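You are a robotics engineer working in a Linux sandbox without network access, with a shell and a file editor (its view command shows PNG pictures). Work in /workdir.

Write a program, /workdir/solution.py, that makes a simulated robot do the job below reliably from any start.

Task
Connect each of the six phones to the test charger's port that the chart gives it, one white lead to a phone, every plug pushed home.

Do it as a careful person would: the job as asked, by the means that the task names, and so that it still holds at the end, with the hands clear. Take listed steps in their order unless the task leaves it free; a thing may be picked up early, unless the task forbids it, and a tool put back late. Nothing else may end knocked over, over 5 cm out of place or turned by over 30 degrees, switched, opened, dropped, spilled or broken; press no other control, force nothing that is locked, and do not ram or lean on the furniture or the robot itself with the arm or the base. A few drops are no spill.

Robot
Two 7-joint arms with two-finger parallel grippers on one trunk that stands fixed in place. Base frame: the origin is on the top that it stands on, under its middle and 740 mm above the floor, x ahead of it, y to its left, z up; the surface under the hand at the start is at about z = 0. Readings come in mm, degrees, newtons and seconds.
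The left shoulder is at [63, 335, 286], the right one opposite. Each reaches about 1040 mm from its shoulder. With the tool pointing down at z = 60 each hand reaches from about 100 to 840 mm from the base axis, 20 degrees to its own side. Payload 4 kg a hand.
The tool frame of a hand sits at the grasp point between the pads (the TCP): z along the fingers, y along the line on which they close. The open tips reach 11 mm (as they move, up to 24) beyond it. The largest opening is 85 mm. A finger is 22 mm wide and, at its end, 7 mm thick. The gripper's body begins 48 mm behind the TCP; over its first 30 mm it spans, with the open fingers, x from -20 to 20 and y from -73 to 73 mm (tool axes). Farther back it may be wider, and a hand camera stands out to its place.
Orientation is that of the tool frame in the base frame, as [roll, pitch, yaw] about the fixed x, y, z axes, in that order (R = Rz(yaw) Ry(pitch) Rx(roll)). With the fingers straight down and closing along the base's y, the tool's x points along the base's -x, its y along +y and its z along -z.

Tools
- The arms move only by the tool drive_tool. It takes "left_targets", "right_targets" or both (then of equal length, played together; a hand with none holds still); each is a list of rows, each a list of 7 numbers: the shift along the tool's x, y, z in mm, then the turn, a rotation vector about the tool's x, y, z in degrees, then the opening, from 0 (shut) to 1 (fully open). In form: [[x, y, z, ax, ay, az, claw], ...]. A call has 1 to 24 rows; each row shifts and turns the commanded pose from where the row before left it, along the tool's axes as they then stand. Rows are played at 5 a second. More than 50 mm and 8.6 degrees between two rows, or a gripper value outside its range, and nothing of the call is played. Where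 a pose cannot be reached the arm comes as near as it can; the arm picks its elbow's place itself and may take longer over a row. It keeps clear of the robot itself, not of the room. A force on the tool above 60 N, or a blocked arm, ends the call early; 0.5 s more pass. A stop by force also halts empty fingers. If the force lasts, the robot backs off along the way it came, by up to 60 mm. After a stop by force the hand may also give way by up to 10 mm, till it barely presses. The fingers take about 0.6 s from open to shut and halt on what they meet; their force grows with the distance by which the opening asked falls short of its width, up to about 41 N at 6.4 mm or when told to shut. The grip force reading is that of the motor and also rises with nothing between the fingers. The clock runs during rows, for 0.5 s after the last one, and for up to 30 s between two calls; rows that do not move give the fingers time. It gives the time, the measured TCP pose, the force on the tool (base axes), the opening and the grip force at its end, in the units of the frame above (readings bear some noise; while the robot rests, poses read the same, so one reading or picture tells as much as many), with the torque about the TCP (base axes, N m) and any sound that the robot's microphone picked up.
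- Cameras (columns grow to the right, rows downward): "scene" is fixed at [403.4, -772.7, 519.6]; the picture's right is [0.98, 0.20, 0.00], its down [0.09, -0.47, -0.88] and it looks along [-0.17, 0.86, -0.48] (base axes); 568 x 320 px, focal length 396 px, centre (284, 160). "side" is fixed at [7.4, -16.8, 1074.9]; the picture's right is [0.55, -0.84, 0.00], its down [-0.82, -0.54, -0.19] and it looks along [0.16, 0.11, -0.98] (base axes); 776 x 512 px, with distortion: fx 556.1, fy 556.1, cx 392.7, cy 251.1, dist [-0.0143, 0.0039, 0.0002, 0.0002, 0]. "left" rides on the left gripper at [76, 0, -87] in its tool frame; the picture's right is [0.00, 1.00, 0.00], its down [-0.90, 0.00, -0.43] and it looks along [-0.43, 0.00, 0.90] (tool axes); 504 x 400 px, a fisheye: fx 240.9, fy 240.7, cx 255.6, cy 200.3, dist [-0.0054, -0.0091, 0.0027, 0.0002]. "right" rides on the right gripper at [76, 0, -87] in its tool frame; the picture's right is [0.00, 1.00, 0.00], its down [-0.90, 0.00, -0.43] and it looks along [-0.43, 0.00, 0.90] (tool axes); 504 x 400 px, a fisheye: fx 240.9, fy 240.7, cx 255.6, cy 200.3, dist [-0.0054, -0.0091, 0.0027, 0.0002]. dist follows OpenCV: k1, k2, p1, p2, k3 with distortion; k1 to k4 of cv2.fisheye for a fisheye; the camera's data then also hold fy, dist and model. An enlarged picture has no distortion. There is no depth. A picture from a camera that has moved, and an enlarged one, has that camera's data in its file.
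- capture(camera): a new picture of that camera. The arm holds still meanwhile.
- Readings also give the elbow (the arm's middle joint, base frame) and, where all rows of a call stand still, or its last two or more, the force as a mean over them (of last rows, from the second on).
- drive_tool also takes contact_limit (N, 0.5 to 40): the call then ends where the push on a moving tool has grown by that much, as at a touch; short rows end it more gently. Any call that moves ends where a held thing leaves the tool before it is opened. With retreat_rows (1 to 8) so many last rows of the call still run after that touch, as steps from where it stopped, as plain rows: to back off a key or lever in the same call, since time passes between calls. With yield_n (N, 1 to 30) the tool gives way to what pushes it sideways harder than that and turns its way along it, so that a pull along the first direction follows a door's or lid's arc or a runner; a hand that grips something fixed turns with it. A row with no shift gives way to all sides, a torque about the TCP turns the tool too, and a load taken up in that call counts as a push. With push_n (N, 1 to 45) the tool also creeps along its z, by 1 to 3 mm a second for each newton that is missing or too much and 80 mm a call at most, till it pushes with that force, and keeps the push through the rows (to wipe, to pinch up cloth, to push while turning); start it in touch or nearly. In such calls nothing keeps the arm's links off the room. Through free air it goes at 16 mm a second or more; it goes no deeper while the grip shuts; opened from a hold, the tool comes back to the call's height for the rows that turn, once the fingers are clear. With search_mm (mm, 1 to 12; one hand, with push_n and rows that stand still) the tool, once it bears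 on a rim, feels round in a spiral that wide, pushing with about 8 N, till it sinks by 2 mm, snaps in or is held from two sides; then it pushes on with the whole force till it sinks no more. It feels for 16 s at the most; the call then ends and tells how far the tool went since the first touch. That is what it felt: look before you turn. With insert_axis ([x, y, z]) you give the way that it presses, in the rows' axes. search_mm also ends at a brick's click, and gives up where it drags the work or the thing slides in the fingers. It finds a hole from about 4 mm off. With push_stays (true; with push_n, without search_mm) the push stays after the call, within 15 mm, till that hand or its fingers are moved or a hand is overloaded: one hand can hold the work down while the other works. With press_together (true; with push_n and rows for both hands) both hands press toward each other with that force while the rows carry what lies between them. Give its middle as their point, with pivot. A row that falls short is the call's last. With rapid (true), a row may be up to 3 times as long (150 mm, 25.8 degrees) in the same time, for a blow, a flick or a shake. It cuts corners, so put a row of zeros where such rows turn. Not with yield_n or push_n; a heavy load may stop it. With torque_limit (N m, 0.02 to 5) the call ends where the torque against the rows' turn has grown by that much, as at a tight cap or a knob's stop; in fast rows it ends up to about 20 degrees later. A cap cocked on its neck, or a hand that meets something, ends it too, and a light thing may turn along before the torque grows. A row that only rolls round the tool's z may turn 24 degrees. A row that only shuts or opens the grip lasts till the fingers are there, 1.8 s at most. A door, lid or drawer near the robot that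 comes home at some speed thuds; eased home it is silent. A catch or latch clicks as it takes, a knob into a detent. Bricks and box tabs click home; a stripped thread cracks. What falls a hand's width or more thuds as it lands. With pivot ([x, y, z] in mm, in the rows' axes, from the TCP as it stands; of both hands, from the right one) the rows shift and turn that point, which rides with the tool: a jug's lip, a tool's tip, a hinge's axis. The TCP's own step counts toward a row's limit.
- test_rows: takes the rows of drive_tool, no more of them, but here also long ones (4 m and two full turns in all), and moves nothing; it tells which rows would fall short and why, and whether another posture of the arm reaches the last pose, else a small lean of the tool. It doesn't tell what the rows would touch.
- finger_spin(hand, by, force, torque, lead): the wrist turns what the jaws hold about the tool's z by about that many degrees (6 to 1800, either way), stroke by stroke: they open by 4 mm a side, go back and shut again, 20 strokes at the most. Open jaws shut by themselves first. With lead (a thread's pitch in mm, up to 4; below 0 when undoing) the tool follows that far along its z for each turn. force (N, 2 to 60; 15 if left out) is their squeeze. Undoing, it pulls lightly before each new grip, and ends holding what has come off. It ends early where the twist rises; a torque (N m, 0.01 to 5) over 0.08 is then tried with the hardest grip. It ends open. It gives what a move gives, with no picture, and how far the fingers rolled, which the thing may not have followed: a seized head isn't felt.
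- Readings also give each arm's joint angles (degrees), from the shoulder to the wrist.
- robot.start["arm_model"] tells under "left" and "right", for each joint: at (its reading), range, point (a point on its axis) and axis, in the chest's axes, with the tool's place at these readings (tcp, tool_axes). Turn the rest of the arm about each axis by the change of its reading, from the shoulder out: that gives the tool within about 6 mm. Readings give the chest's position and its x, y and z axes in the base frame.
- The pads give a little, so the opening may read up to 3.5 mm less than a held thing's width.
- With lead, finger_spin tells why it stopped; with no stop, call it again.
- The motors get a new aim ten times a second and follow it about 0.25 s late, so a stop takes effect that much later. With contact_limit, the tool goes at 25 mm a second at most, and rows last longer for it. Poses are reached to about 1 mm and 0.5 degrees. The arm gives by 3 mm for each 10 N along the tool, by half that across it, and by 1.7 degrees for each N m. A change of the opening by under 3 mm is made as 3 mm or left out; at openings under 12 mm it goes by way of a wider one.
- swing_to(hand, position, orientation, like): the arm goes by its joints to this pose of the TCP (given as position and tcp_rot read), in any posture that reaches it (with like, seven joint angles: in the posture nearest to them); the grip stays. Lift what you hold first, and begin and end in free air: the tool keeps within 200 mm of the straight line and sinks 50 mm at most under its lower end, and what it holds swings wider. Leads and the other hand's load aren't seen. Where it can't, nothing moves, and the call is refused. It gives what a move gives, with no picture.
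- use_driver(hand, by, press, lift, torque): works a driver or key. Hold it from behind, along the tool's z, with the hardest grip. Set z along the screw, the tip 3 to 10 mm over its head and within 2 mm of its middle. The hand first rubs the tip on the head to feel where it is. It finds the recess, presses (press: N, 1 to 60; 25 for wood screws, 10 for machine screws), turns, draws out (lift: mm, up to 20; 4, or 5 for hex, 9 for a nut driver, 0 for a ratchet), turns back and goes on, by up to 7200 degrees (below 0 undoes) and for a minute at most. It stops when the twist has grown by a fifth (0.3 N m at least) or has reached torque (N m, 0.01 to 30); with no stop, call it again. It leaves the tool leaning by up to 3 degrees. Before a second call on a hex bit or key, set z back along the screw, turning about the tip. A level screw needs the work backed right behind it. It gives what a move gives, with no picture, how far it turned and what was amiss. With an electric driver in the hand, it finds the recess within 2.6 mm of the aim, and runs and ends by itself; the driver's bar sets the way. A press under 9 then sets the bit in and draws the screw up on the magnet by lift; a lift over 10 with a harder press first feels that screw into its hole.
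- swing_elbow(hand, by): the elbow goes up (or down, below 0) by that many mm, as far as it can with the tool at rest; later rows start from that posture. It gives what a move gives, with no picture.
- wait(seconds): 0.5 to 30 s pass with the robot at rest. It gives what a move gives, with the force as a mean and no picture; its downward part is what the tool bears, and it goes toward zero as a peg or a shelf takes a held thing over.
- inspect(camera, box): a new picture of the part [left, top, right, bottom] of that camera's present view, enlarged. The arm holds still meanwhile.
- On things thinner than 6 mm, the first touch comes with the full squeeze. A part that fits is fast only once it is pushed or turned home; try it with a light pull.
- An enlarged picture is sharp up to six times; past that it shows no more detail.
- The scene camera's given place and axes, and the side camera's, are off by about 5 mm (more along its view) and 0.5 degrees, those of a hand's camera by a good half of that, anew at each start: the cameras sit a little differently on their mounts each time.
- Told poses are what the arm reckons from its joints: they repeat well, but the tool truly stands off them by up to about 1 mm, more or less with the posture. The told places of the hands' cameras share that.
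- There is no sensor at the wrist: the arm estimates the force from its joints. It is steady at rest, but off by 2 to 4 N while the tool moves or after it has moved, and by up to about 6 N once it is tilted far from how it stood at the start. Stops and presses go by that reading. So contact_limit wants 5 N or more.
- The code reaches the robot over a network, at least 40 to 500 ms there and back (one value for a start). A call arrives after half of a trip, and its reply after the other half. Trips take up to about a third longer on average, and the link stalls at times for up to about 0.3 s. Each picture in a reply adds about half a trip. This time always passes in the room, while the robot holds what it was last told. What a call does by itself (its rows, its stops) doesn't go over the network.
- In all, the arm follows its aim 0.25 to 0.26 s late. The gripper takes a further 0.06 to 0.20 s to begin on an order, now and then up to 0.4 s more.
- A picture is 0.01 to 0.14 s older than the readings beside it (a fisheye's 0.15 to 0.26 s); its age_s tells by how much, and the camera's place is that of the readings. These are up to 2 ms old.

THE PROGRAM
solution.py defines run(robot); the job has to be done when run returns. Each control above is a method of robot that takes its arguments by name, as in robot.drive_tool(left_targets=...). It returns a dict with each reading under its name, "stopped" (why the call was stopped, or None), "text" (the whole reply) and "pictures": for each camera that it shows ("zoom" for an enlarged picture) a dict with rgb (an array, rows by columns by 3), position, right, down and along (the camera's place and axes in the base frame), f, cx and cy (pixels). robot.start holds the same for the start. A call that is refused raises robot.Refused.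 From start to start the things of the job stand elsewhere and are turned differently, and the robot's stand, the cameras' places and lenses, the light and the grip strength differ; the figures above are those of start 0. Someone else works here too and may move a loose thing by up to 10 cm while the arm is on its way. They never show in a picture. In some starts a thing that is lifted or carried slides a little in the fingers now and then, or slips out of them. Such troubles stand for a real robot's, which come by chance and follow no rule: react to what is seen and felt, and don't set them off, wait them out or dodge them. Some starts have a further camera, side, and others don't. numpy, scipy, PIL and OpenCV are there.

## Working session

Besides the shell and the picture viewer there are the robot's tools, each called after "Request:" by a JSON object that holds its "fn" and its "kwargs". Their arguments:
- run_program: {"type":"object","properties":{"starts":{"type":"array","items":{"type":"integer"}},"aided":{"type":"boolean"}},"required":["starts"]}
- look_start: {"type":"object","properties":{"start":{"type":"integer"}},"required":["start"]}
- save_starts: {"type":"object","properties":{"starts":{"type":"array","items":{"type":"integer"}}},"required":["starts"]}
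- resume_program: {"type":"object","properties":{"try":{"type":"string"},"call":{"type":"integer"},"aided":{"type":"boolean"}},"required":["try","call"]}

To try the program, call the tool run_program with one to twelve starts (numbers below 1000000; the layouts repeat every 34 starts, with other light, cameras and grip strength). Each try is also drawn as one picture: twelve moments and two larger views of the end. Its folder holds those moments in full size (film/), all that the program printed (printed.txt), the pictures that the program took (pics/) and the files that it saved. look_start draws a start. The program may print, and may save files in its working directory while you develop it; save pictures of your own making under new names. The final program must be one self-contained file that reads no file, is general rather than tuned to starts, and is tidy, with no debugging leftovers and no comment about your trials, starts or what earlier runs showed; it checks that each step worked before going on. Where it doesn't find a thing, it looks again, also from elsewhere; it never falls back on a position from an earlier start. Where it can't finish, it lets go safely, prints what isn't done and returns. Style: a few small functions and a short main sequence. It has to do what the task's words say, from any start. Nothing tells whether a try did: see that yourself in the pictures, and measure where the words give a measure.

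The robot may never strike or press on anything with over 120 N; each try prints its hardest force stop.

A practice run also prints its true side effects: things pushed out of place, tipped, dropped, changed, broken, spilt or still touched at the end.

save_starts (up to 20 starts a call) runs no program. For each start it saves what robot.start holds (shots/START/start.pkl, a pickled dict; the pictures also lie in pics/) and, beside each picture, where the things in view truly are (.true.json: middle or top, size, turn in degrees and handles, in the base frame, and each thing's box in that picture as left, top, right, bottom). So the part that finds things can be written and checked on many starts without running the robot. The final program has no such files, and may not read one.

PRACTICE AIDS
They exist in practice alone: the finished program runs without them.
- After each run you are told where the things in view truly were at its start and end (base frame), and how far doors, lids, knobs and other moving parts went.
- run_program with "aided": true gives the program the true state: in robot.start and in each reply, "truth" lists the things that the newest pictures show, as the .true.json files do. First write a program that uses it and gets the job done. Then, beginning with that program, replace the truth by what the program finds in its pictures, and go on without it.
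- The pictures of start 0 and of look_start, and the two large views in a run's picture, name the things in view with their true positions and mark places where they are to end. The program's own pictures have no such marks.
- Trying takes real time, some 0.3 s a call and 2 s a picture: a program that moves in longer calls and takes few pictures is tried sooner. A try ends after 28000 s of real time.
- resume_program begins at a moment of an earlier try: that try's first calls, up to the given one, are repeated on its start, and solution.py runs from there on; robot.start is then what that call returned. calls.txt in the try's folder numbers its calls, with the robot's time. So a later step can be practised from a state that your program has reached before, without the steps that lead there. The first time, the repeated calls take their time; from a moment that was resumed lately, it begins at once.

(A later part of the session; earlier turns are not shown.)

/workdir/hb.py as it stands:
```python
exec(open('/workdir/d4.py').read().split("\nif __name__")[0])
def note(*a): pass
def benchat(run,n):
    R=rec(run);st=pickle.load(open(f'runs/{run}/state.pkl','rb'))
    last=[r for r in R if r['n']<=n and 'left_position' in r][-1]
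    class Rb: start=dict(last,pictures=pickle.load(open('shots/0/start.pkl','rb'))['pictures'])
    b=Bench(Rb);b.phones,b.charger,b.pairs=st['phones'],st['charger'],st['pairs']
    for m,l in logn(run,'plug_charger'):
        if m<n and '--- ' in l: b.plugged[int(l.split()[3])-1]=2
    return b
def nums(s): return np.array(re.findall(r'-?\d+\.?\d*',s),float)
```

```bash
cd /workdir && wc -l src/* final_048.py solution.py && cat src/50_job*
```

```text
    28 src/10_head.py
    55 src/15_pose.py
   290 src/20_view.py
   196 src/30_arm.py
   173 src/40_robot.py
   719 src/50_job.py
  1357 final_048.py
  1533 solution.py
  4351 total


# ---------------------------------------------------------------- finding the way about

def calibrate(arm):
    """Corrects the place of a hand's camera, by a look at its open fingers."""
    error, fit = camera_error(arm.look([136, 140, 376, 380]), arm.tool)
    note("calibrate", arm.side, error, fit)
    if fit > 3:
        arm.mount = shift(*error) @ arm.mount


def survey(bench):
    """Finds the phones, the charger, and which phone the chart gives each port."""
    bench.left.park()
    right, y = bench.right, 100
    for other in (100, 0, 200, 250, 50):
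        right.go(pose(330, y, 300, 180, -42))
        view = right.look()
        phones, phones_fit, colours = find_phones(view)
        chart_fit, chart = find_chart(view, phones)
        note("survey", phones, phones_fit, chart_fit)
        middle = min(phones[1], 250)
        if abs(middle - y) < 60 and phones_fit > 1.3 and chart_fit > 0.6:
            right.go(pose(330, y, 300, 180, -22))
            bench.phones, bench.pairs = phones, pair_up(chart, colours)
            bench.charger = find_charger(right.look(), phones - [100, 0, 0])
            if bench.charger is not None:
                return
        y = middle if abs(middle - y) >= 60 else other
    raise Trouble("the phones, the chart and the charger were not all found")


def alike(plug, other, distance, angle):
    return np.linalg.norm(plug[:2] - other[:2]) < distance and abs((plug[2] - other[2] + 180) % 360 - 180) < angle


def lying(bench, view, reach, thing=PLUG):
    """The plugs, or the pieces of cord, on the table near the middle of a view."""
    x, y = view.position[:2]
    return find_lying(view, thing, (max(x - reach, 20), min(x + reach, bench.phones[0] + 30)), (y - reach, y + reach))


def misses(bench, plug):
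    return sum(alike(plug, missed, 30, 40) for missed in bench.missed)


def looks(bench):
    """Views of the table, one after another; the first three show nearly all of it."""
    left, right, y = bench.left, bench.right, bench.phones[1]
    for arm, spot in [(left, pose(280, y + 190, 260, 0)), (right, pose(230, min(y + 190, 260), 220, 90)),
                      (right, pose(230, y - 190, 220, -90)), (right, pose(260, min(y, 200), 260, 0)),
                      (right, pose(330, -150, 260, -90, 10)), (left, pose(300, y + 130, 260, -90, -25))]:
        arm.other.park()
        arm.go(spot)
        arm.set_claw(1)
        yield arm.look()


# ---------------------------------------------------------------- taking a lead from the table

# A style of grip: what speaks against it, how far ahead of the plug's middle it lies, how the hand is turned.
Style = namedtuple("Style", "penalty side ahead flip tilt skew", defaults=(0, 0, 0))
LIFTING = [Style(0, RIGHT, 14), Style(250, LEFT, -12), Style(250, LEFT, -12, 180)]
REGAINING = [Style(0, LEFT, -12, flip) for flip in (0, 180)]
DRAGGING = [Style(900 + 3 * abs(tilt) + 2 * abs(skew), side, 0, flip, tilt, skew)
            for side in (LEFT, RIGHT) for flip, tilt, skew in grid([0, 180], [0, 20, -20, 35, -35], [0, 35, -35])]


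def twins(plugs):
    """The leads that lie folded in a U: pairs of plugs side by side, first the left one as their tips point."""
    return [(plug, other) for plug in plugs for other in plugs
            if alike(np.r_[plug[:2] - 42 * turn("Z", plug[2])[:2, 1], plug[2]], other, 8, 12)]


def leg(plug):
    """Points from a folded lead's plug back to its bend."""
    return plug[:2] - np.arange(-20, 186, 5)[:, None] * turn("Z", plug[2])[:2, 0]


def penalty(bench, plug, plugs):
    """What speaks against taking a lead by this plug now.

    Leads on the left and near the charger come first, since finished cords will arch over them; a stray one there
    may even lie on a port, or round one.  A lead whose bend lies across another lead would carry that one along.
    And a finished cord bows to the left, away from the free sockets, if the phone gets the left plug of the two.
    """
    def crossed(points):
        return np.exp(-(cdist(points, others).min(initial=np.inf) / 10) ** 2)

    pairs = twins(plugs)
    own = next((pair for pair in pairs if any(plug is end for end in pair)), [plug])
    x, y, _ = np.mean(own, 0) - bench.charger
    cost = 1500 * misses(bench, plug) - 5 * x - 4000 * (y > 0)
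    if len(own) == 1:
        return cost + 700 - 1500 * (leg(plug)[:, 0].max() > bench.charger[0] - 80)
    others = np.reshape([leg(end) for pair in pairs if pair is not own for end in pair], (-1, 2))
    bend = np.linspace(leg(own[0])[-6:], leg(own[1])[-6:], 9).reshape(-1, 2)
    return cost + 3000 * crossed(bend) + 700 * crossed(leg(plug)) + 150 * (plug is own[1])


def way_up(plug, style):
    """The grip on a lying plug and the way up from it, by the lane; a lead that is lifted comes clear of the table."""
    grip = (shift(*plug[:2]) @ pose(0, 0, 0, plug[2] + 180) @ shift(-style.ahead)
            @ turn("ZY", style.flip + style.skew, style.tilt) @ shift(11 * np.sign(style.tilt), 0, -24.3))
    if style in REGAINING:
        return [grip, above(grip, 100), above(grip, 140)]
    x, y = np.clip([LANE, SHOULDER[style.side][1] * 0.4 + 115] - grip[:2, 3], -120, 120)
    ways = [(x, y / 3, 180), (x, y, 380 if style in LIFTING else 260)]
    return [grip, above(grip, 100), *(within_reach(style.side, shift(*way) @ grip) for way in ways)]


def down_and_up(plug, style):
    path = way_up(plug, style)
    return path[:0:-1] + path


def cheapest(bench, plugs, penalties, styles, tightest=680):
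    """The plug and the style with the lowest penalties, counting also how little room they leave the arm.

    Unless told otherwise, no way is taken that is so tight as to put the hand right among the finished cords.
    """
    planners = {side: arm.planner(alone=True) for side, arm in bench.arms.items()}
    ways = [(cost + style.penalty + 400 * (style.side == LEFT and plug[1] < -200), plug, style)
            for plug, cost in zip(plugs, penalties) for style in styles]
    best, lowest = None, np.inf
    for cost, plug, style in sorted(ways, key=lambda way: way[0]):
        if cost < lowest:
            cramped = min(planners[style.side].starts(down_and_up(plug, style))[1], default=np.inf)
            if cramped < min(lowest - cost, tightest):
                best, lowest = (plug, style), cost + cramped
    return best


def back_out(arm, place, style, why):
    """Takes the open hand up from the table the way it came, and fails."""
    arm.set_claw(AJAR)
    arm.drive(above(arm.tool, 20), *way_up(place, style)[1:])
    raise Trouble(why)


def hover(arm, place, style, thing=PLUG):
    """Brings the open fingers over a thing on the table; returns a close view, and where the thing lies in it."""
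    arm.bench.missed.append(place)
    grip, *lift = way_up(place, style)
    arm.other.park()
    arm.set_claw(AJAR)
    arm.go(*down_and_up(place, style))
    arm.drive(*lift[-2::-1], above(grip, 60))
    view = arm.look()
    seen, fit = fit_lying(view, thing, place, [14, 14, 24], [7, 7, 6])
    note("pick", place, [seen], fit, tuple(style), run_up(view, seen, style.ahead))
    if fit < thing.enough - 0.05 or not arm.can_drive(*way_up(seen, style)[:2]):
        back_out(arm, place, style, "it no longer lies there")
    return view, seen


def pick(arm, place, style):
    """Takes a plug from the table and lifts its lead, or else drags it to where it can be lifted.

    The fingers land where the table is bare, and slide up to the plug.
    """
    view, plug = hover(arm, place, style)
    grip, *lift = way_up(plug, style)
    landing = grip
    if style in LIFTING:
        arm.claw, landing = 0.26, shift(*run_up(view, plug, style.ahead)) @ grip
    arm.drive(above(landing, 15))
    if not arm.drive(landing, grip, stride=8, contact_limit=15, may_stop=True):
        arm.set_claw(0)
    note("closed", arm.side, arm.read("opening"), arm.read("contact_force"))
    if not arm.holds:
        back_out(arm, place, style, "the fingers did not get the plug")
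    arm.bench.missed.pop()
    if style in DRAGGING or style in LIFTING and not arm.across:
        return drag(arm, plug, 50)
    arm.grip = np.linalg.solve(grip, shift(*plug[:2], 4) @ turn("ZYZ", plug[2], 90, 180))
    arm.drive(*lift, stride=25)


def drag(arm, place, least, lift=8):
    """Lifts what the fingers hold a bit, draws it some way over the table to where it can be taken, and lets go."""
    def path(way):
        return [above(arm.tool, lift), above(shift(*way) @ arm.tool, 8), above(shift(*way) @ arm.tool, 1)]

    bench = arm.bench
    ways = [way for way in grid(range(-150, 151, 50), range(-150, 151, 50), [0])
            if np.linalg.norm(way) >= least and place[0] + way[0] < bench.charger[0] - 70
            and bench.within_cord(place + way, 270) and arm.can_drive(*path(way), above(path(way)[-1], 100))]
    best = cheapest(bench, [place + way for way in ways], [np.linalg.norm(way) / 4 for way in ways],
                    REGAINING if 1 in bench.plugged else LIFTING)
    note("drag", best, lift)
    if not best or not arm.across:
        bench.missed.append(best[0] if best else place)
    if best:
        arm.drive(*path(best[0] - place), stride=20, contact_limit=12, may_stop=True)
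    arm.set_claw(AJAR)
    arm.drive(above(arm.tool, 100))


def spread(bench, views, plugs, tries):
    """Pulls a lead aside by the topmost strand of its cord, to part plugs that lie too close to be seen or taken."""
    cords = [cord for view in views for cord in lying(bench, view, 300, CORD)]
    penalties = [500 * misses(bench, cord) + 600 * (sum(alike(cord, other, 15, 20) for other in cords) == 1)
                 + 2 * sum(abs(np.linalg.norm(cord[:2] - plug[:2]) - 140) for plug in plugs) for cord in cords]
    best = cheapest(bench, cords, penalties, DRAGGING)
    if not best:
        raise Trouble("no lead was found within reach")
    arm = bench.arms[best[1].side]
    _, cord = hover(arm, *best, CORD)
    for height in (21, 14, 7, 0):
        arm.set_claw(0.22)
        arm.drive(above(way_up(cord, best[1])[0], height), stride=15, contact_limit=20, may_stop=True)
        arm.set_claw(0)
        note("closed on cord", height, arm.read("opening"))
        if arm.read("opening") > 0.8:  # a cord is soft, and may be held although the fingers seem to be shut
            break
    drag(arm, cord, 120, 220 if tries % 2 and arm.can_drive(above(arm.tool, 220)) else 8)


def take_lead(bench, port, tries):
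    """Leaves a lead hanging from a hand by one plug, or at least lays one out better."""
    views, plugs, best = [], [], None
    for view in looks(bench):
        views.append(view)
        plugs += [new for new in lying(bench, view, 300) if not any(alike(new, old, 12, 25) for old in plugs)]
        if len(views) >= 3:
            best = cheapest(bench, plugs, [penalty(bench, plug, plugs) for plug in plugs], LIFTING + DRAGGING)
        if best and not misses(bench, best[0]):
            break
    note("plugs", len(views), [plug.round() for plug in plugs])
    bench.lying = plugs
    if not best or misses(bench, best[0]) and tries % 2 == 0:
        return spread(bench, views, best[:1] if best else [], tries)
    pick(bench.arms[best[1].side], *best)


def sight_standing(bench, port):
    """The pose of a fallen second plug that its cord keeps from lying flat; from looks at three places."""
    left, y, views = bench.left, catch_spot(bench, port)[1, 3] + 40, []
    spots = [within_reach(LEFT, pose(LANE - back, y + side, CLEAR, 0, back / 4))
             for back, side in ((0, 130), (60, 0), (0, -130))]
    for spot in spots:
        left.go(spot, near=ANY)
        views.append(left.look())
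    known = [[*plug[:2], 4] for plug in bench.lying] + [above(bench.port(other), SEATED)[:3, 3] for other in range(6)]
    lumps = find_lumps(views, (100, bench.phones[0] - 25), (y - 220, y + 180), (6, 110))
    places = [lump for lump in lumps if cdist([lump], known).min() > 20][:3] + [known[port - 6]]
    close = []
    for spot, view in zip(spots[::-1], views[::-1]):
        left.go(spot, near=ANY)
        close.append([left.look(view.around(place)) for place in places])
    for place, views in zip(places, zip(*close)):
        offsets, fit = locate_plug(views, pose(*place, 0), (15, 15, 15, 100, 100, 90), count=300000, held=False)
        note("standing", place, offsets, moved(pose(*place, 0), offsets)[:3, 2:].T, fit)
        if fit > 0.55:
            return moved(pose(*place, 0), offsets)
    raise Trouble("the second plug was not found")


def take_standing(arm, plug):
    """Takes a plug by its rear, crosswise or slanting from behind, whichever way it stands."""
    ways = []
    for face, twist, slant, flip in grid(range(0, 360, 90), range(-30, 31, 15), [90, 70, 50], [0, 180]):
        frame = plug @ turn("Z", face + twist)
        grip = frame @ shift(z=-11) @ turn("YZ", -slant, flip) @ shift(z=-17)
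        sunk = max(0.5 - (grid([-11, 11], [-20, 20], [24], [1]) @ grip[2]).min(), 0)
        room = (HAND_BALLS[:-3, :3] @ grip[2, :3] + grip[2, 3] - HAND_BALLS[:-3, 3]).min()
        if sunk < 5 and room > 10 and grip[2, 2] < -0.4:
            cost = 3 * abs(twist) + 2 * (90 - slant) + 30 * sunk + 200 * grip[2, 2]
            ways.append((cost, frame, above(grip, sunk)))
    planner, best, lowest = arm.planner(), None, np.inf
    for cost, frame, grip in sorted(ways, key=lambda way: way[0]):
        path = [above(grip, 100) @ shift(z=-70), grip @ shift(z=-70), grip, above(grip, 100)]
        cost += min(planner.starts(path)[1], default=np.inf) if cost < lowest else 0
        if cost < lowest:
            best, lowest = (frame, path), cost
    if not best:
        raise Trouble("the second plug is out of reach")
    frame, (over, before, grip, lifted) = best
    note("take standing", len(ways), lowest, grip[:3, [0, 2, 3]].T)
    arm.set_claw(AJAR)
    arm.go(over, before, grip, lifted)
    arm.drive(before, grip, stride=10, contact_limit=8, may_stop=True)
    arm.grasp()
    arm.grip = np.linalg.solve(arm.tool, frame)
    arm.drive(lifted, stride=20)


def regain_second_plug(bench, port, tries):
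    """The left hand picks up a lead's second plug, which has fallen; or a hand drags it into the open."""
    left, spot = bench.left, catch_spot(bench, port)[:3, 3]
    bench.right.park()
    left.set_claw(1)
    left.go(pose(LANE, spot[1] + (0, 80, -80)[tries % 3], 300, 0))
    plugs = [plug for plug in lying(bench, left.look(), 250) if misses(bench, plug) < 2
             and bench.within_cord(plug, 350) and not any(alike(plug, old, 15, 25) for old in bench.lying)]
    note("regain", plugs)
    penalties = [1000 * misses(bench, plug) + np.linalg.norm(plug[:2] - spot[:2]) for plug in plugs]
    best = cheapest(bench, plugs, penalties, REGAINING + DRAGGING, tightest=np.inf)
    if not best:
        return take_standing(left, sight_standing(bench, port))
< truncated lines 313-385 >
... frame), 0))
        path = [hand @ shift(x, 0, z) for x, z in ((25, -70), (25, -20), (12, -6), (0, 0))]
        left.go(path[0], hand, *then)
        return path

    left, right, frame = bench.left, bench.right, bench.right.tool @ ACROSS
    left.set_claw(AJAR)
    approach([0, 0, 0, 0, 0, right.twist])
    offsets = find_between(right, frame)
    left.drive(*approach(offsets)[1:], stride=20)
    left.grasp()
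    plug = np.linalg.solve(left.tool, moved(frame, offsets))
    left.grip = shift(plug[0, 3], 0, plug[2, 3]) @ turn("Y", np.degrees(np.arcsin(plug[0, 2])))
    right.set_claw(AJAR)


def pass_first_plug(bench, port, tries):
    if not np.allclose(bench.right.tool, GIVING, atol=10):
        bench.left.park()
        bench.right.go(GIVING, GIVING @ shift(z=-90))
    take_over(bench, FIRST_SIDE)
    bench.right.let_go(90)


def pass_second_plug(bench, port, tries):
    """A plug that waits right before the left shoulder is first moved out, to make room for the left hand's camera."""
    right, home = bench.right, seated(bench.port(port), 180)
    outward = (right.tool @ ACROSS)[:2, 3] - SHOULDER[LEFT][:2]
    lacking = 213 + 6 * min(tries, 2) - np.linalg.norm(outward)
    if lacking > 1:
        right.drive(shift(*unit(outward) * lacking) @ right.tool)
    take_over(bench, SECOND_SIDE, above(home, 70), home, within_reach(LEFT, above(home, 200)))
    right.let_go(180)


def pass_back(bench, port, tries):
    """The right hand takes the left hand's plug crosswise, so that it can hand it over straight."""
    left, right, tethered = bench.left, bench.right, bench.plugged[port]
    if right.holds:
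        left.go(shift(-60, 0, 60) @ seated(bench.phone(port), 0), near=ANY)
        left.go(hanging(bench, port, 0), near=ANY)
        right.let_go(180)
    level = catching(catch_spot(bench, port)) if tethered else pose(LANE, 140, 360, 90, 60)
    if abs(left.grip[0, 2]) > 0.7:  # picked up from the table
        take, side = above(level, 0 if tethered else 40) @ turn("Z", -90), (0, 0, 1)
    else:
        take, side = level, SECOND_SIDE if tethered else FIRST_SIDE
    plug = facing(take @ ACROSS @ turn("Z", 90), side)
    hold = plug @ np.linalg.inv(left.grip)
    if not tethered:
        right.park()
    left.go(hold, hold @ shift(z=-70), near=ANY if tethered else 0)
    right.set_claw(AJAR)
    right.go(take @ shift(z=-110), take, *[level] * tethered)
    right.drive(take @ shift(z=-60))
    seen = moved(plug, find_between(left, plug))
    take = shift(*seen[:3, 3] - plug[:3, 3]) @ take @ shift(-np.clip(overlap(hold, seen) + 1, 0, 14))
    right.drive(take @ shift(z=-40), take, stride=20)
    right.grasp()
    left.let_go(70)
    if tethered:
        left.drive(above(left.tool, 60))
        right.drive(level)


def draw_clear(arm):
    """Lifts a hanging lead well up and away from the finished cords, in case that it is hooked on one."""
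    ways = [within_reach(LEFT, shift(x, y, z) @ arm.tool) for z, x, y in grid([160, 110, 60], [-70, -30], [0, 100])]
    arm.drive(*next(([way] for way in ways if arm.can_drive(way)), []), stride=5, contact_limit=7, may_stop=True)


def sight_hanging(bench, port, hand, again=False):
    """Hangs the lead from the left hand before the right one; returns how its lower plug lies off the catch spot."""
    left, right, spot = bench.left, bench.right, catch_spot(bench, port)
    home, grip = seated(bench.phone(port), 0), catching(spot)
    viewpoints = [grip @ shift(45, 60, -60), grip @ shift(10, 0, -55)]
    if again:
        right.drive(right.tool @ shift(z=-60))
    else:
        right.go(pose(LANE + 60, min(spot[1, 3], 160) - 200, 260, 90, 90), *viewpoints, grip, grip @ shift(z=-180))
    left.go(hand, shift(-60, 0, 60) @ home, above(home, 30), home, near=ANY if again else 90)
    right.claw, views = 1, []
    for viewpoint, settling in zip(viewpoints, (4, 0.5)):
        right.drive(viewpoint)
        bench.call("wait", seconds=settling)
        views.append(right.look([156, 120, 356, 320]))
    offsets, fit = locate_plug(views, spot, (22, 35, 18, 15, 15, 90), count=20000, held=False)
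    if fit < 0.6 or abs(offsets[3:5]).max() > 14:
        offsets, fit = locate_plug(views, spot, (45, 55, 50, 60, 60, 90), count=500000, held=False)
    note("hanging at", offsets, fit)
    if fit < 0.58:
        right.drive(right.tool @ shift(z=-60))
        draw_clear(left)
        raise Trouble("the hanging plug was not seen")
    return offsets


def catch_second_plug(bench, port, tries):
    """The right hand takes the hanging plug across its thickness; the left hand untwists and centres it for that."""
    right, spot, yaw = bench.right, catch_spot(bench, port), (0, 60, -60)[tries % 3]
    offsets = sight_hanging(bench, port, hanging(bench, port, yaw))
    if abs(offsets[5]) > 35 or np.linalg.norm(offsets[:3]) > 40:
        untwisted = np.clip((yaw + offsets[5] + 90) % 180 - 90, -70, 70)
        hand = hanging(bench, port, untwisted, turn("Z", yaw)[:3, :3] @ offsets[:3])
        offsets = sight_hanging(bench, port, hand, again=True)
    upright = catching(moved(spot, [*offsets[:3], 0, 0, 0]))
    grip = catching(moved(spot, [*offsets[:3], *np.clip(offsets[3:5], [-35, -45], [0, 45]), 0]))
    if not right.can_drive(grip @ shift(z=-45), grip, upright):
        grip = upright
    right.claw = AJAR
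    right.drive(grip @ shift(z=-45), grip, stride=20)
    right.grasp()
    right.drive(upright)


# ---------------------------------------------------------------- plugging in

SIGHT = [214, 178, 298, 262]  # the part of the left camera's picture that shows a held plug and its socket
CLEAR = 290  # a height of the hand at which its fingers are over the finished cords


def touch(arm, home):
    """Lowers the plug till it bears on something; returns how high over home the hand then is."""
    arm.drive(above(home, TIP - 6), contact_limit=6, may_stop=True)
    return arm.tool[2, 3] - home[2, 3]


def sweep(arm, start, end):
    """Pushes a stray plug off a port with the tip of the held one, between two poses that would put that home."""
    arm.drive(above(start, TIP + 15), above(start, TIP + 4), above(end, TIP + 4), contact_limit=6, may_stop=True)
    arm.drive(above(arm.tool, 15))


def aim(arm, socket, yaw):
    """The pose that puts the held plug home: from a look at both, a touch beside the socket, and a close look."""
    def home(x=0, y=0):
        return socket @ pose(x, y, SEATED, yaw) @ np.linalg.inv(arm.grip)

    def measure(longer):
        arm.grip = find_held(view, tool, shift(z=longer) @ arm.grip)
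        if askew(arm):
            raise Trouble("the plug sits askew in the fingers")

    arm.drive(above(seated(socket, yaw), 30))
    view, tool = arm.look(SIGHT), arm.tool
    seen, fit = find_socket(view, socket, 12)
    note("socket", seen[:3, 3], fit)
    socket, span = (seen, 4) if fit > 0.6 else (socket, 12)
    measure(0)
    if fit <= 0.6 and socket[2, 3] < PHONE_TOP:
        for y in (0, -15):
            sweep(arm, home(-45, y), home(6, y))
    arm.drive(above(home(y=-15), TIP + 8))
    measure(touch(arm, home(y=-15)) - TIP)
    arm.drive(above(arm.tool, 2))
    arm.drive(above(home(y=12), TIP + 2), stride=10, contact_limit=10, may_stop=True)  # brushes cords aside
    arm.drive(above(home(), TIP + 2) @ shift(-4.5), stride=10)
    socket, fit = find_socket(arm.look(SIGHT), socket, span)
    note("close", socket[:3, 3] - seen[:3, 3], fit)
    if fit <= 0.6:
        raise Trouble("the socket was not seen")
    return home()


def push(arm, home, force):
    """Pushes the held plug down for a moment; returns how deep its tip then is."""
    arm.drive(*[above(home, arm.tool[2, 3] - home[2, 3])] * 4, push_n=force, may_stop=True)
    note("pushed", force, (np.linalg.inv(home) @ arm.tool)[:3, 3], arm.read("contact_force"))
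    return TIP - (arm.tool[2, 3] - home[2, 3])


def push_home(arm, home):
    """Sets the plug on its socket and pushes ever harder, as long as its tip is in the mouth, till it is right down."""
    def snapped():
        return arm.bench.sounds.count("snap") > snaps

    snaps = arm.bench.sounds.count("snap")
    home = shift(y=(SHOULDER[arm.side][1] - home[1, 3]) / 700) @ home  # an outstretched arm strays outward as it sinks
    arm.drive(above(home, TIP + 2), stride=10)
    arm.drive(above(home, TIP + 2))
    touch(arm, home)
    note("touch", (np.linalg.inv(home) @ arm.tool)[:3, 3])
    for force in range(14, 45, 6):
        on_rim = push(arm, home, force) < 1.2 and force > 14 and push(arm, home, 5) < 2  # it may slip in when eased
        if snapped() or on_rim or np.linalg.norm(arm.tool[:2, 3] - home[:2, 3]) > 3:
            break
    if not snapped():
        push(arm, home, 5)
    if not snapped():
        raise Trouble("the plug did not go home")
    for force in range(max(force + 6, 26), 45, 6):  # it snaps a little before it is right down
        if push(arm, above(arm.tool, home[2, 3] - arm.tool[2, 3]), force) > TIP - 1.2:
            break
    push(arm, arm.tool, 5)


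def rise(arm, home, claw):
    """Opens the fingers and takes them gently up from a plug; returns whether its cord caught on them.

    A cord that is wedged in a finger's joints comes free at a narrower or at a wider opening.
    """
    for tries, opening in enumerate((claw, 0.22, 0.65, 0.22, 0.85, AJAR)):
        arm.set_claw(opening)
        if not arm.drive(above(home, 50), stride=2.2, contact_limit=5, may_stop=True):
            break
        note("caught low", arm.tool[:3, 3], arm.read("contact_force"))
        arm.drive(above(arm.tool, -3))
    return tries > 0


def release(arm, home):
    """Lets go of a plug; one that has been tugged at meanwhile is taken again and pushed down once more."""
    claw = AJAR
    for _ in range(2):
        if not rise(arm, home, claw):
            return
        claw, arm.claw = arm.claw, AJAR
        arm.drive(above(home, 2), stride=5, contact_limit=10, may_stop=True)
        if arm.tool[2, 3] < home[2, 3] + 7:
            arm.set_claw(0)
            note("retaken", arm.read("opening"), arm.read("contact_force"))
            for force in (26, 5):
                push(arm, arm.tool, force)
    rise(arm, home, claw)


def withdraw(arm, home):
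    """Takes the open hand up over the finished cords; if one catches on it, the hand tries another way."""
    for back, twist in ((0, 0), (90, 45), (50, 45), (90, 0), (50, 0)):
        low = shift(-back, -back, 50) @ home @ turn("Z", twist)
        path = [above(home, 50), low, within_reach(LEFT, above(low, CLEAR - low[2, 3]))]
        if not back or arm.can_drive(*path):
            arm.drive(path[0])
            if not arm.drive(*path[1:], stride=3, contact_limit=6, may_stop=True):
                return
            note("caught", arm.tool[:3, 3], arm.read("contact_force"))
    raise Trouble("the cord has caught on the left hand")


def plug_in(bench, port, socket, yaw):
    """Pushes the left hand's plug home, and lets go of it."""
    left = bench.left
    try:
        home = aim(left, socket, yaw)
        push_home(left, home)
    except Trouble:
        left.drive(above(left.tool, 25))
        raise
    bench.plugged[port] += 1
    release(left, home)
    withdraw(left, home)


def plug_phone(bench, port, tries):
    bench.left.drive(shift(-60, 0, 60) @ seated(bench.phone(port), 0))
    plug_in(bench, port, bench.phone(port), 0)


def plug_charger(bench, port, tries):
    left = bench.left
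    left.drive(above(seated(bench.port(port), 180), 70))
    charger = find_charger(left.look(), bench.charger)
    if charger is not None and not alike(charger, bench.charger, 10, 4):
        bench.charger = charger
        left.drive(above(seated(bench.port(port), 180), 70))
    plug_in(bench, port, bench.port(port), 180)
    overview(bench)


# ---------------------------------------------------------------- the job

def next_step(bench, port, history):
    """The step that follows from what the hands hold; another way is taken after three failures in a row."""
    def stuck(step):
        return history[-3:] == [step] * 3

    left, right, plugged = bench.left.holds, bench.right.holds, bench.plugged[port]
    if left:
        step = plug_charger if plugged else plug_phone if right else catch_second_plug
        if stuck(pass_back) or stuck(step) and history.count(step) > 5:
            return put_down
        return pass_back if askew(bench.left) or stuck(step) else step
    if right:
        step = pass_second_plug if plugged else pass_first_plug
        return put_down if stuck(step) else step
    return regain_second_plug if plugged else take_lead


def recover(bench):
    """After a failed step: opens the empty hands, and backs them off the table and the other hand."""
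    bench.call("wait", seconds=1)
    for arm in (bench.left, bench.right):
        if not arm.holds:
            arm.set_claw(AJAR)
            if min(arm.tool[2, 3], np.linalg.norm(arm.tool[:3, 3] - arm.other.tool[:3, 3])) < 60:
                arm.let_go(70)


def connect(bench, port):
    history = []
    while bench.plugged[port] < 2:
        if len(history) == 40 or history[-8:] == [regain_second_plug] * 8:
            raise Trouble("too many steps failed")
        step, pops = next_step(bench, port, history), bench.sounds.count("pop")
        note("---", port + 1, step.__name__)
        try:
            step(bench, port, history.count(step))
        except (Trouble, bench.robot.Refused) as trouble:
            print(f"Port {port + 1}: {trouble}")
            note("TROUBLE", port + 1, step.__name__, trouble)
            with suppress(Trouble):
                recover(bench)
        if bench.sounds.count("pop") > pops and bench.plugged[port]:
            print(f"Port {port + 1}: a plug came out again, most likely the one that went in last")
            note("TROUBLE", port + 1, "popped")
            bench.sounds.remove("pop")
            bench.plugged[port] -= 1
        history.append(step)


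def clear(bench):
    """Puts down what the hands still hold, and takes them away."""
    for step in (lambda: put_down(bench), bench.left.park, bench.right.park):
        with suppress(Trouble, bench.robot.Refused):
            step()


def run(robot):
    bench = Bench(robot)
    try:
        calibrate(bench.left)
        calibrate(bench.right)
        survey(bench)
        note(save_state(bench, 0))
        for port in sorted(range(6), key=lambda port: -catch_spot(bench, port)[1, 3]):
            connect(bench, port)
    except (Trouble, robot.Refused) as trouble:
        print(f"Giving up: {trouble}")
        note("GIVING UP", trouble)
    clear(bench)
    unfinished = [port + 1 for port in range(6) if bench.plugged[port] < 2]
    print(f"Not connected: ports {unfinished}" if unfinished else "All twelve plugs snapped home.")
    if "pop" in bench.sounds:
        print("A plug was heard to come out again, and has not been put back.")
    note("FINISHED", bench.plugged, bench.sounds.count("pop"))
```

```bash
cd /workdir && cat x7.py && cat q7.py && cat build.py && diff src_048/20_view* src/20_view*
```

```text
_connect = connect
def connect(bench, port):
    """With the true state at hand: lets the second plug fall once, to practise getting it back."""
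    if 'truth' not in bench.robot.start: return _connect(bench, port)
    if sum(bench.plugged) >= 2 * NPORTS: raise Trouble('enough')
    mode = (int(abs(bench.robot.start['left_position'][0]) * 10) + port) % 4
    history, dropped = [], False
    while bench.plugged[port] < 2:
        if history.count(regain_second_plug) >= NTRIES and next_step(bench, port, history) is regain_second_plug or len(history) > 14: raise Trouble('too many')
        step = next_step(bench, port, history)
        if not dropped and step is (pass_second_plug if mode == 0 else plug_charger):
            dropped = True
            if mode >= 2: bench.left.drive(shift(-25 * (3 - mode)) @ above(seated(bench.port(port), 180), 50))
            note('DROP', mode); (bench.right if mode == 0 else bench.left).set_claw(AJAR); recover(bench); continue
        note('---', port + 1, step.__name__)
        try: step(bench, port, history.count(step))
        except (Trouble, bench.robot.Refused) as trouble:
            note('TROUBLE', port + 1, step.__name__, trouble)
            with suppress(Trouble): recover(bench)
        history.append(step)
NPORTS, NTRIES = 1, 2
exec(open('hb.py').read())
import time
def note(*a): print('   ',*a)
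for s,n,t in((0,82,(289,11,18)),(0,113,0),(3,103,(341,481,48)),(10,72,(231,198,9)),(13,103,(421,313,14)),(17,81,(246,133,8)),(1,131,(410,395,8))):
    run=f'050_start{s}';R=rec(run);b=benchat(run,n)
    ns=[r['n'] for r in R if r['name']=='capture' and r['n']>n][:3]
    V=shots(run,ns)
    if s==0 and n==82: print(type(V),type(V[0]),V[0].keys() if isinstance(V[0],dict) else '')
    V=[v if isinstance(v,View) else v['view'] if isinstance(v,dict) else v[0] for v in V]
    ly=nums([l for m,l in logn(run,' plugs ') if m<n][-1].split('(')[1]).reshape(-1,3)
    y=catch_spot(b,0)[1,3]+40
    print(s,t);find_lumps(V,[[*p[:2],4] for p in ly],(100,b.phones[0]-25),(y-220,y+200),(4,110))
import sys,glob,re
code=''.join(open(f).read() for f in sorted(glob.glob('/workdir/src/*.py')))
if sys.argv[1]=='final':
    code=''.join(l for l in code.splitlines(True) if not re.match(r'\s*(note|snap|overview)\(',l))
else:
    code+=f'\nSNAPS={"nosnap" not in sys.argv};DEV=None\n'+open('/workdir/dev_tail.py').read()
    for a in sys.argv[2:]:
        if a.endswith('.py'): code+=open(a).read()
compile(code,'s','exec');open('/workdir/solution.py','w').write(code);print(len(code.splitlines()),'lines')
25a26,30
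>     def around(self, point):
>         """A box round a point, of the size that can be enlarged most."""
>         middle = np.clip(self.pixel(point), 42, np.array(self.grey.shape[::-1]) - 42).astype(int)
>         return [*(middle - 42).tolist(), *(middle + 42).tolist()]
> 
171a177,196
>     return found
> 
> 
> def find_lumps(views, known, *ranges):
>     """Places within ranges of x, y and z where all views show a new white thing that is thicker than a cord."""
>     def treat(image, how, size):
>         return cv2.morphologyEx(image, how, cv2.getStructuringElement(cv2.MORPH_ELLIPSE, (size, size)))
> 
>     points, scores, found = grid(*(np.arange(low, high, 3) for low, high in ranges)), np.inf, []
>     for view in views:
>         ground = treat(treat(view.white, cv2.MORPH_CLOSE, 9), cv2.MORPH_OPEN, 19)
>         image = np.maximum(treat(view.white, cv2.MORPH_OPEN, 4) - ground, 0)
>         for pixel in view.pixel(np.reshape(known, (-1, 3))):
>             cv2.circle(image, pixel.astype(int).tolist(), 13, 0, -1)
>         image = cv2.GaussianBlur(image, (0, 0), 1.5)
>         scores = np.minimum(scores, in_parts(lambda part: view.sample(image, part[None])[0], points))
>     while len(found) < 4 and scores.max() > 0.03:
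>         found.append(points[scores.argmax()])
>         note("lump", found[-1], scores.max())
>         scores[np.linalg.norm(points - found[-1], axis=1) < 25] = 0
```

```bash
cd /workdir && sed -n 218,300p src/50_job.py; diff src_048/50_job.py src/50_job.py | head -150
```

```text
    drag(arm, cord, 120, 220 if tries % 2 and arm.can_drive(above(arm.tool, 220)) else 8)


def take_lead(bench, port, tries):
    """Leaves a lead hanging from a hand by one plug, or at least lays one out better."""
    views, plugs, best = [], [], None
    for view in looks(bench):
        views.append(view)
        plugs += [new for new in lying(bench, view, 300) if not any(alike(new, old, 12, 25) for old in plugs)]
        if len(views) >= 3:
            best = cheapest(bench, plugs, [penalty(bench, plug, plugs) for plug in plugs], LIFTING + DRAGGING)
        if best and not misses(bench, best[0]):
            break
    note("plugs", len(views), [plug.round() for plug in plugs])
    bench.lying = plugs
    if not best or misses(bench, best[0]) and tries % 2 == 0:
        return spread(bench, views, best[:1] if best else [], tries)
    pick(bench.arms[best[1].side], *best)


def sight_standing(bench, port):
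    """The pose of a fallen second plug that its cord keeps from lying flat; from looks at three places."""
    left, y, views = bench.left, catch_spot(bench, port)[1, 3] + 40, []
    spots = [within_reach(LEFT, pose(LANE - back, y + side, CLEAR, 0, back / 4))
             for back, side in ((0, 130), (60, 0), (0, -130))]
    for spot in spots:
        left.go(spot, near=ANY)
        views.append(left.look())
    known = [[*plug[:2], 4] for plug in bench.lying] + [above(bench.port(other), SEATED)[:3, 3] for other in range(6)]
    lumps = find_lumps(views, (100, bench.phones[0] - 25), (y - 220, y + 180), (6, 110))
    places = [lump for lump in lumps if cdist([lump], known).min() > 20][:3] + [known[port - 6]]
    close = []
    for spot, view in zip(spots[::-1], views[::-1]):
        left.go(spot, near=ANY)
        close.append([left.look(view.around(place)) for place in places])
    for place, views in zip(places, zip(*close)):
        offsets, fit = locate_plug(views, pose(*place, 0), (15, 15, 15, 100, 100, 90), count=300000, held=False)
        note("standing", place, offsets, moved(pose(*place, 0), offsets)[:3, 2:].T, fit)
        if fit > 0.55:
            return moved(pose(*place, 0), offsets)
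    raise Trouble("the second plug was not found")


def take_standing(arm, plug):
    """Takes a plug by its rear, crosswise or slanting from behind, whichever way it stands."""
    ways = []
    for face, twist, slant, flip in grid(range(0, 360, 90), range(-30, 31, 15), [90, 70, 50], [0, 180]):
        frame = plug @ turn("Z", face + twist)
        grip = frame @ shift(z=-11) @ turn("YZ", -slant, flip) @ shift(z=-17)
        sunk = max(0.5 - (grid([-11, 11], [-20, 20], [24], [1]) @ grip[2]).min(), 0)
        room = (HAND_BALLS[:-3, :3] @ grip[2, :3] + grip[2, 3] - HAND_BALLS[:-3, 3]).min()
        if sunk < 5 and room > 10 and grip[2, 2] < -0.4:
            cost = 3 * abs(twist) + 2 * (90 - slant) + 30 * sunk + 200 * grip[2, 2]
            ways.append((cost, frame, above(grip, sunk)))
    planner, best, lowest = arm.planner(), None, np.inf
    for cost, frame, grip in sorted(ways, key=lambda way: way[0]):
        path = [above(grip, 100) @ shift(z=-70), grip @ shift(z=-70), grip, above(grip, 100)]
        cost += min(planner.starts(path)[1], default=np.inf) if cost < lowest else 0
        if cost < lowest:
            best, lowest = (frame, path), cost
    if not best:
        raise Trouble("the second plug is out of reach")
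    frame, (over, before, grip, lifted) = best
    note("take standing", len(ways), lowest, grip[:3, [0, 2, 3]].T)
    arm.set_claw(AJAR)
    arm.go(over, before, grip, lifted)
    arm.drive(before, grip, stride=10, contact_limit=8, may_stop=True)
    arm.grasp()
    arm.grip = np.linalg.solve(arm.tool, frame)
    arm.drive(lifted, stride=20)


def regain_second_plug(bench, port, tries):
    """The left hand picks up a lead's second plug, which has fallen; or a hand drags it into the open."""
    left, spot = bench.left, catch_spot(bench, port)[:3, 3]
    bench.right.park()
    left.set_claw(1)
    left.go(pose(LANE, spot[1] + (0, 80, -80)[tries % 3], 300, 0))
    plugs = [plug for plug in lying(bench, left.look(), 250) if misses(bench, plug) < 2
             and bench.within_cord(plug, 350) and not any(alike(plug, old, 15, 25) for old in bench.lying)]
    note("regain", plugs)
    penalties = [1000 * misses(bench, plug) + np.linalg.norm(plug[:2] - spot[:2]) for plug in plugs]
    best = cheapest(bench, plugs, penalties, REGAINING + DRAGGING, tightest=np.inf)
237a238,289
> def sight_standing(bench, port):
>     """The pose of a fallen second plug that its cord keeps from lying flat; from looks at three places."""
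>     left, y, views = bench.left, catch_spot(bench, port)[1, 3] + 40, []
>     spots = [within_reach(LEFT, pose(LANE - back, y + side, CLEAR, 0, back / 4))
>              for back, side in ((0, 130), (60, 0), (0, -130))]
>     for spot in spots:
>         left.go(spot, near=ANY)
>         views.append(left.look())
>     known = [[*plug[:2], 4] for plug in bench.lying] + [above(bench.port(other), SEATED)[:3, 3] for other in range(6)]
>     lumps = find_lumps(views, (100, bench.phones[0] - 25), (y - 220, y + 180), (6, 110))
>     places = [lump for lump in lumps if cdist([lump], known).min() > 20][:3] + [known[port - 6]]
>     close = []
>     for spot, view in zip(spots[::-1], views[::-1]):
>         left.go(spot, near=ANY)
>         close.append([left.look(view.around(place)) for place in places])
>     for place, views in zip(places, zip(*close)):
>         offsets, fit = locate_plug(views, pose(*place, 0), (15, 15, 15, 100, 100, 90), count=300000, held=False)
>         note("standing", place, offsets, moved(pose(*place, 0), offsets)[:3, 2:].T, fit)
>         if fit > 0.55:
>             return moved(pose(*place, 0), offsets)
>     raise Trouble("the second plug was not found")
> 
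> 
> def take_standing(arm, plug):
>     """Takes a plug by its rear, crosswise or slanting from behind, whichever way it stands."""
>     ways = []
>     for face, twist, slant, flip in grid(range(0, 360, 90), range(-30, 31, 15), [90, 70, 50], [0, 180]):
>         frame = plug @ turn("Z", face + twist)
>         grip = frame @ shift(z=-11) @ turn("YZ", -slant, flip) @ shift(z=-17)
>         sunk = max(0.5 - (grid([-11, 11], [-20, 20], [24], [1]) @ grip[2]).min(), 0)
>         room = (HAND_BALLS[:-3, :3] @ grip[2, :3] + grip[2, 3] - HAND_BALLS[:-3, 3]).min()
>         if sunk < 5 and room > 10 and grip[2, 2] < -0.4:
>             cost = 3 * abs(twist) + 2 * (90 - slant) + 30 * sunk + 200 * grip[2, 2]
>             ways.append((cost, frame, above(grip, sunk)))
>     planner, best, lowest = arm.planner(), None, np.inf
>     for cost, frame, grip in sorted(ways, key=lambda way: way[0]):
>         path = [above(grip, 100) @ shift(z=-70), grip @ shift(z=-70), grip, above(grip, 100)]
>         cost += min(planner.starts(path)[1], default=np.inf) if cost < lowest else 0
>         if cost < lowest:
>             best, lowest = (frame, path), cost
>     if not best:
>         raise Trouble("the second plug is out of reach")
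>     frame, (over, before, grip, lifted) = best
>     note("take standing", len(ways), lowest, grip[:3, [0, 2, 3]].T)
>     arm.set_claw(AJAR)
>     arm.go(over, before, grip, lifted)
>     arm.drive(before, grip, stride=10, contact_limit=8, may_stop=True)
>     arm.grasp()
>     arm.grip = np.linalg.solve(arm.tool, frame)
>     arm.drive(lifted, stride=20)
> 
> 
239c291
<     """The left hand picks up a lead's second plug, which has fallen to the table; or a hand drags it into the open."""
---
>     """The left hand picks up a lead's second plug, which has fallen; or a hand drags it into the open."""
244,245c296,297
<     plugs = [plug for plug in lying(bench, left.look(), 250)
<              if bench.within_cord(plug, 350) and not any(alike(plug, old, 15, 25) for old in bench.lying)]
---
>     plugs = [plug for plug in lying(bench, left.look(), 250) if misses(bench, plug) < 2
>              and bench.within_cord(plug, 350) and not any(alike(plug, old, 15, 25) for old in bench.lying)]
250c302
<         raise Trouble("the second plug was not found within reach")
---
>         return take_standing(left, sight_standing(bench, port))
366c418
<     if abs(left.grip[0, 2]) > 0.9:  # picked up from the table
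---
>     if abs(left.grip[0, 2]) > 0.7:  # picked up from the table
624c676
<         if len(history) == 40:
---
>         if len(history) == 40 or history[-8:] == [regain_second_plug] * 8:
```

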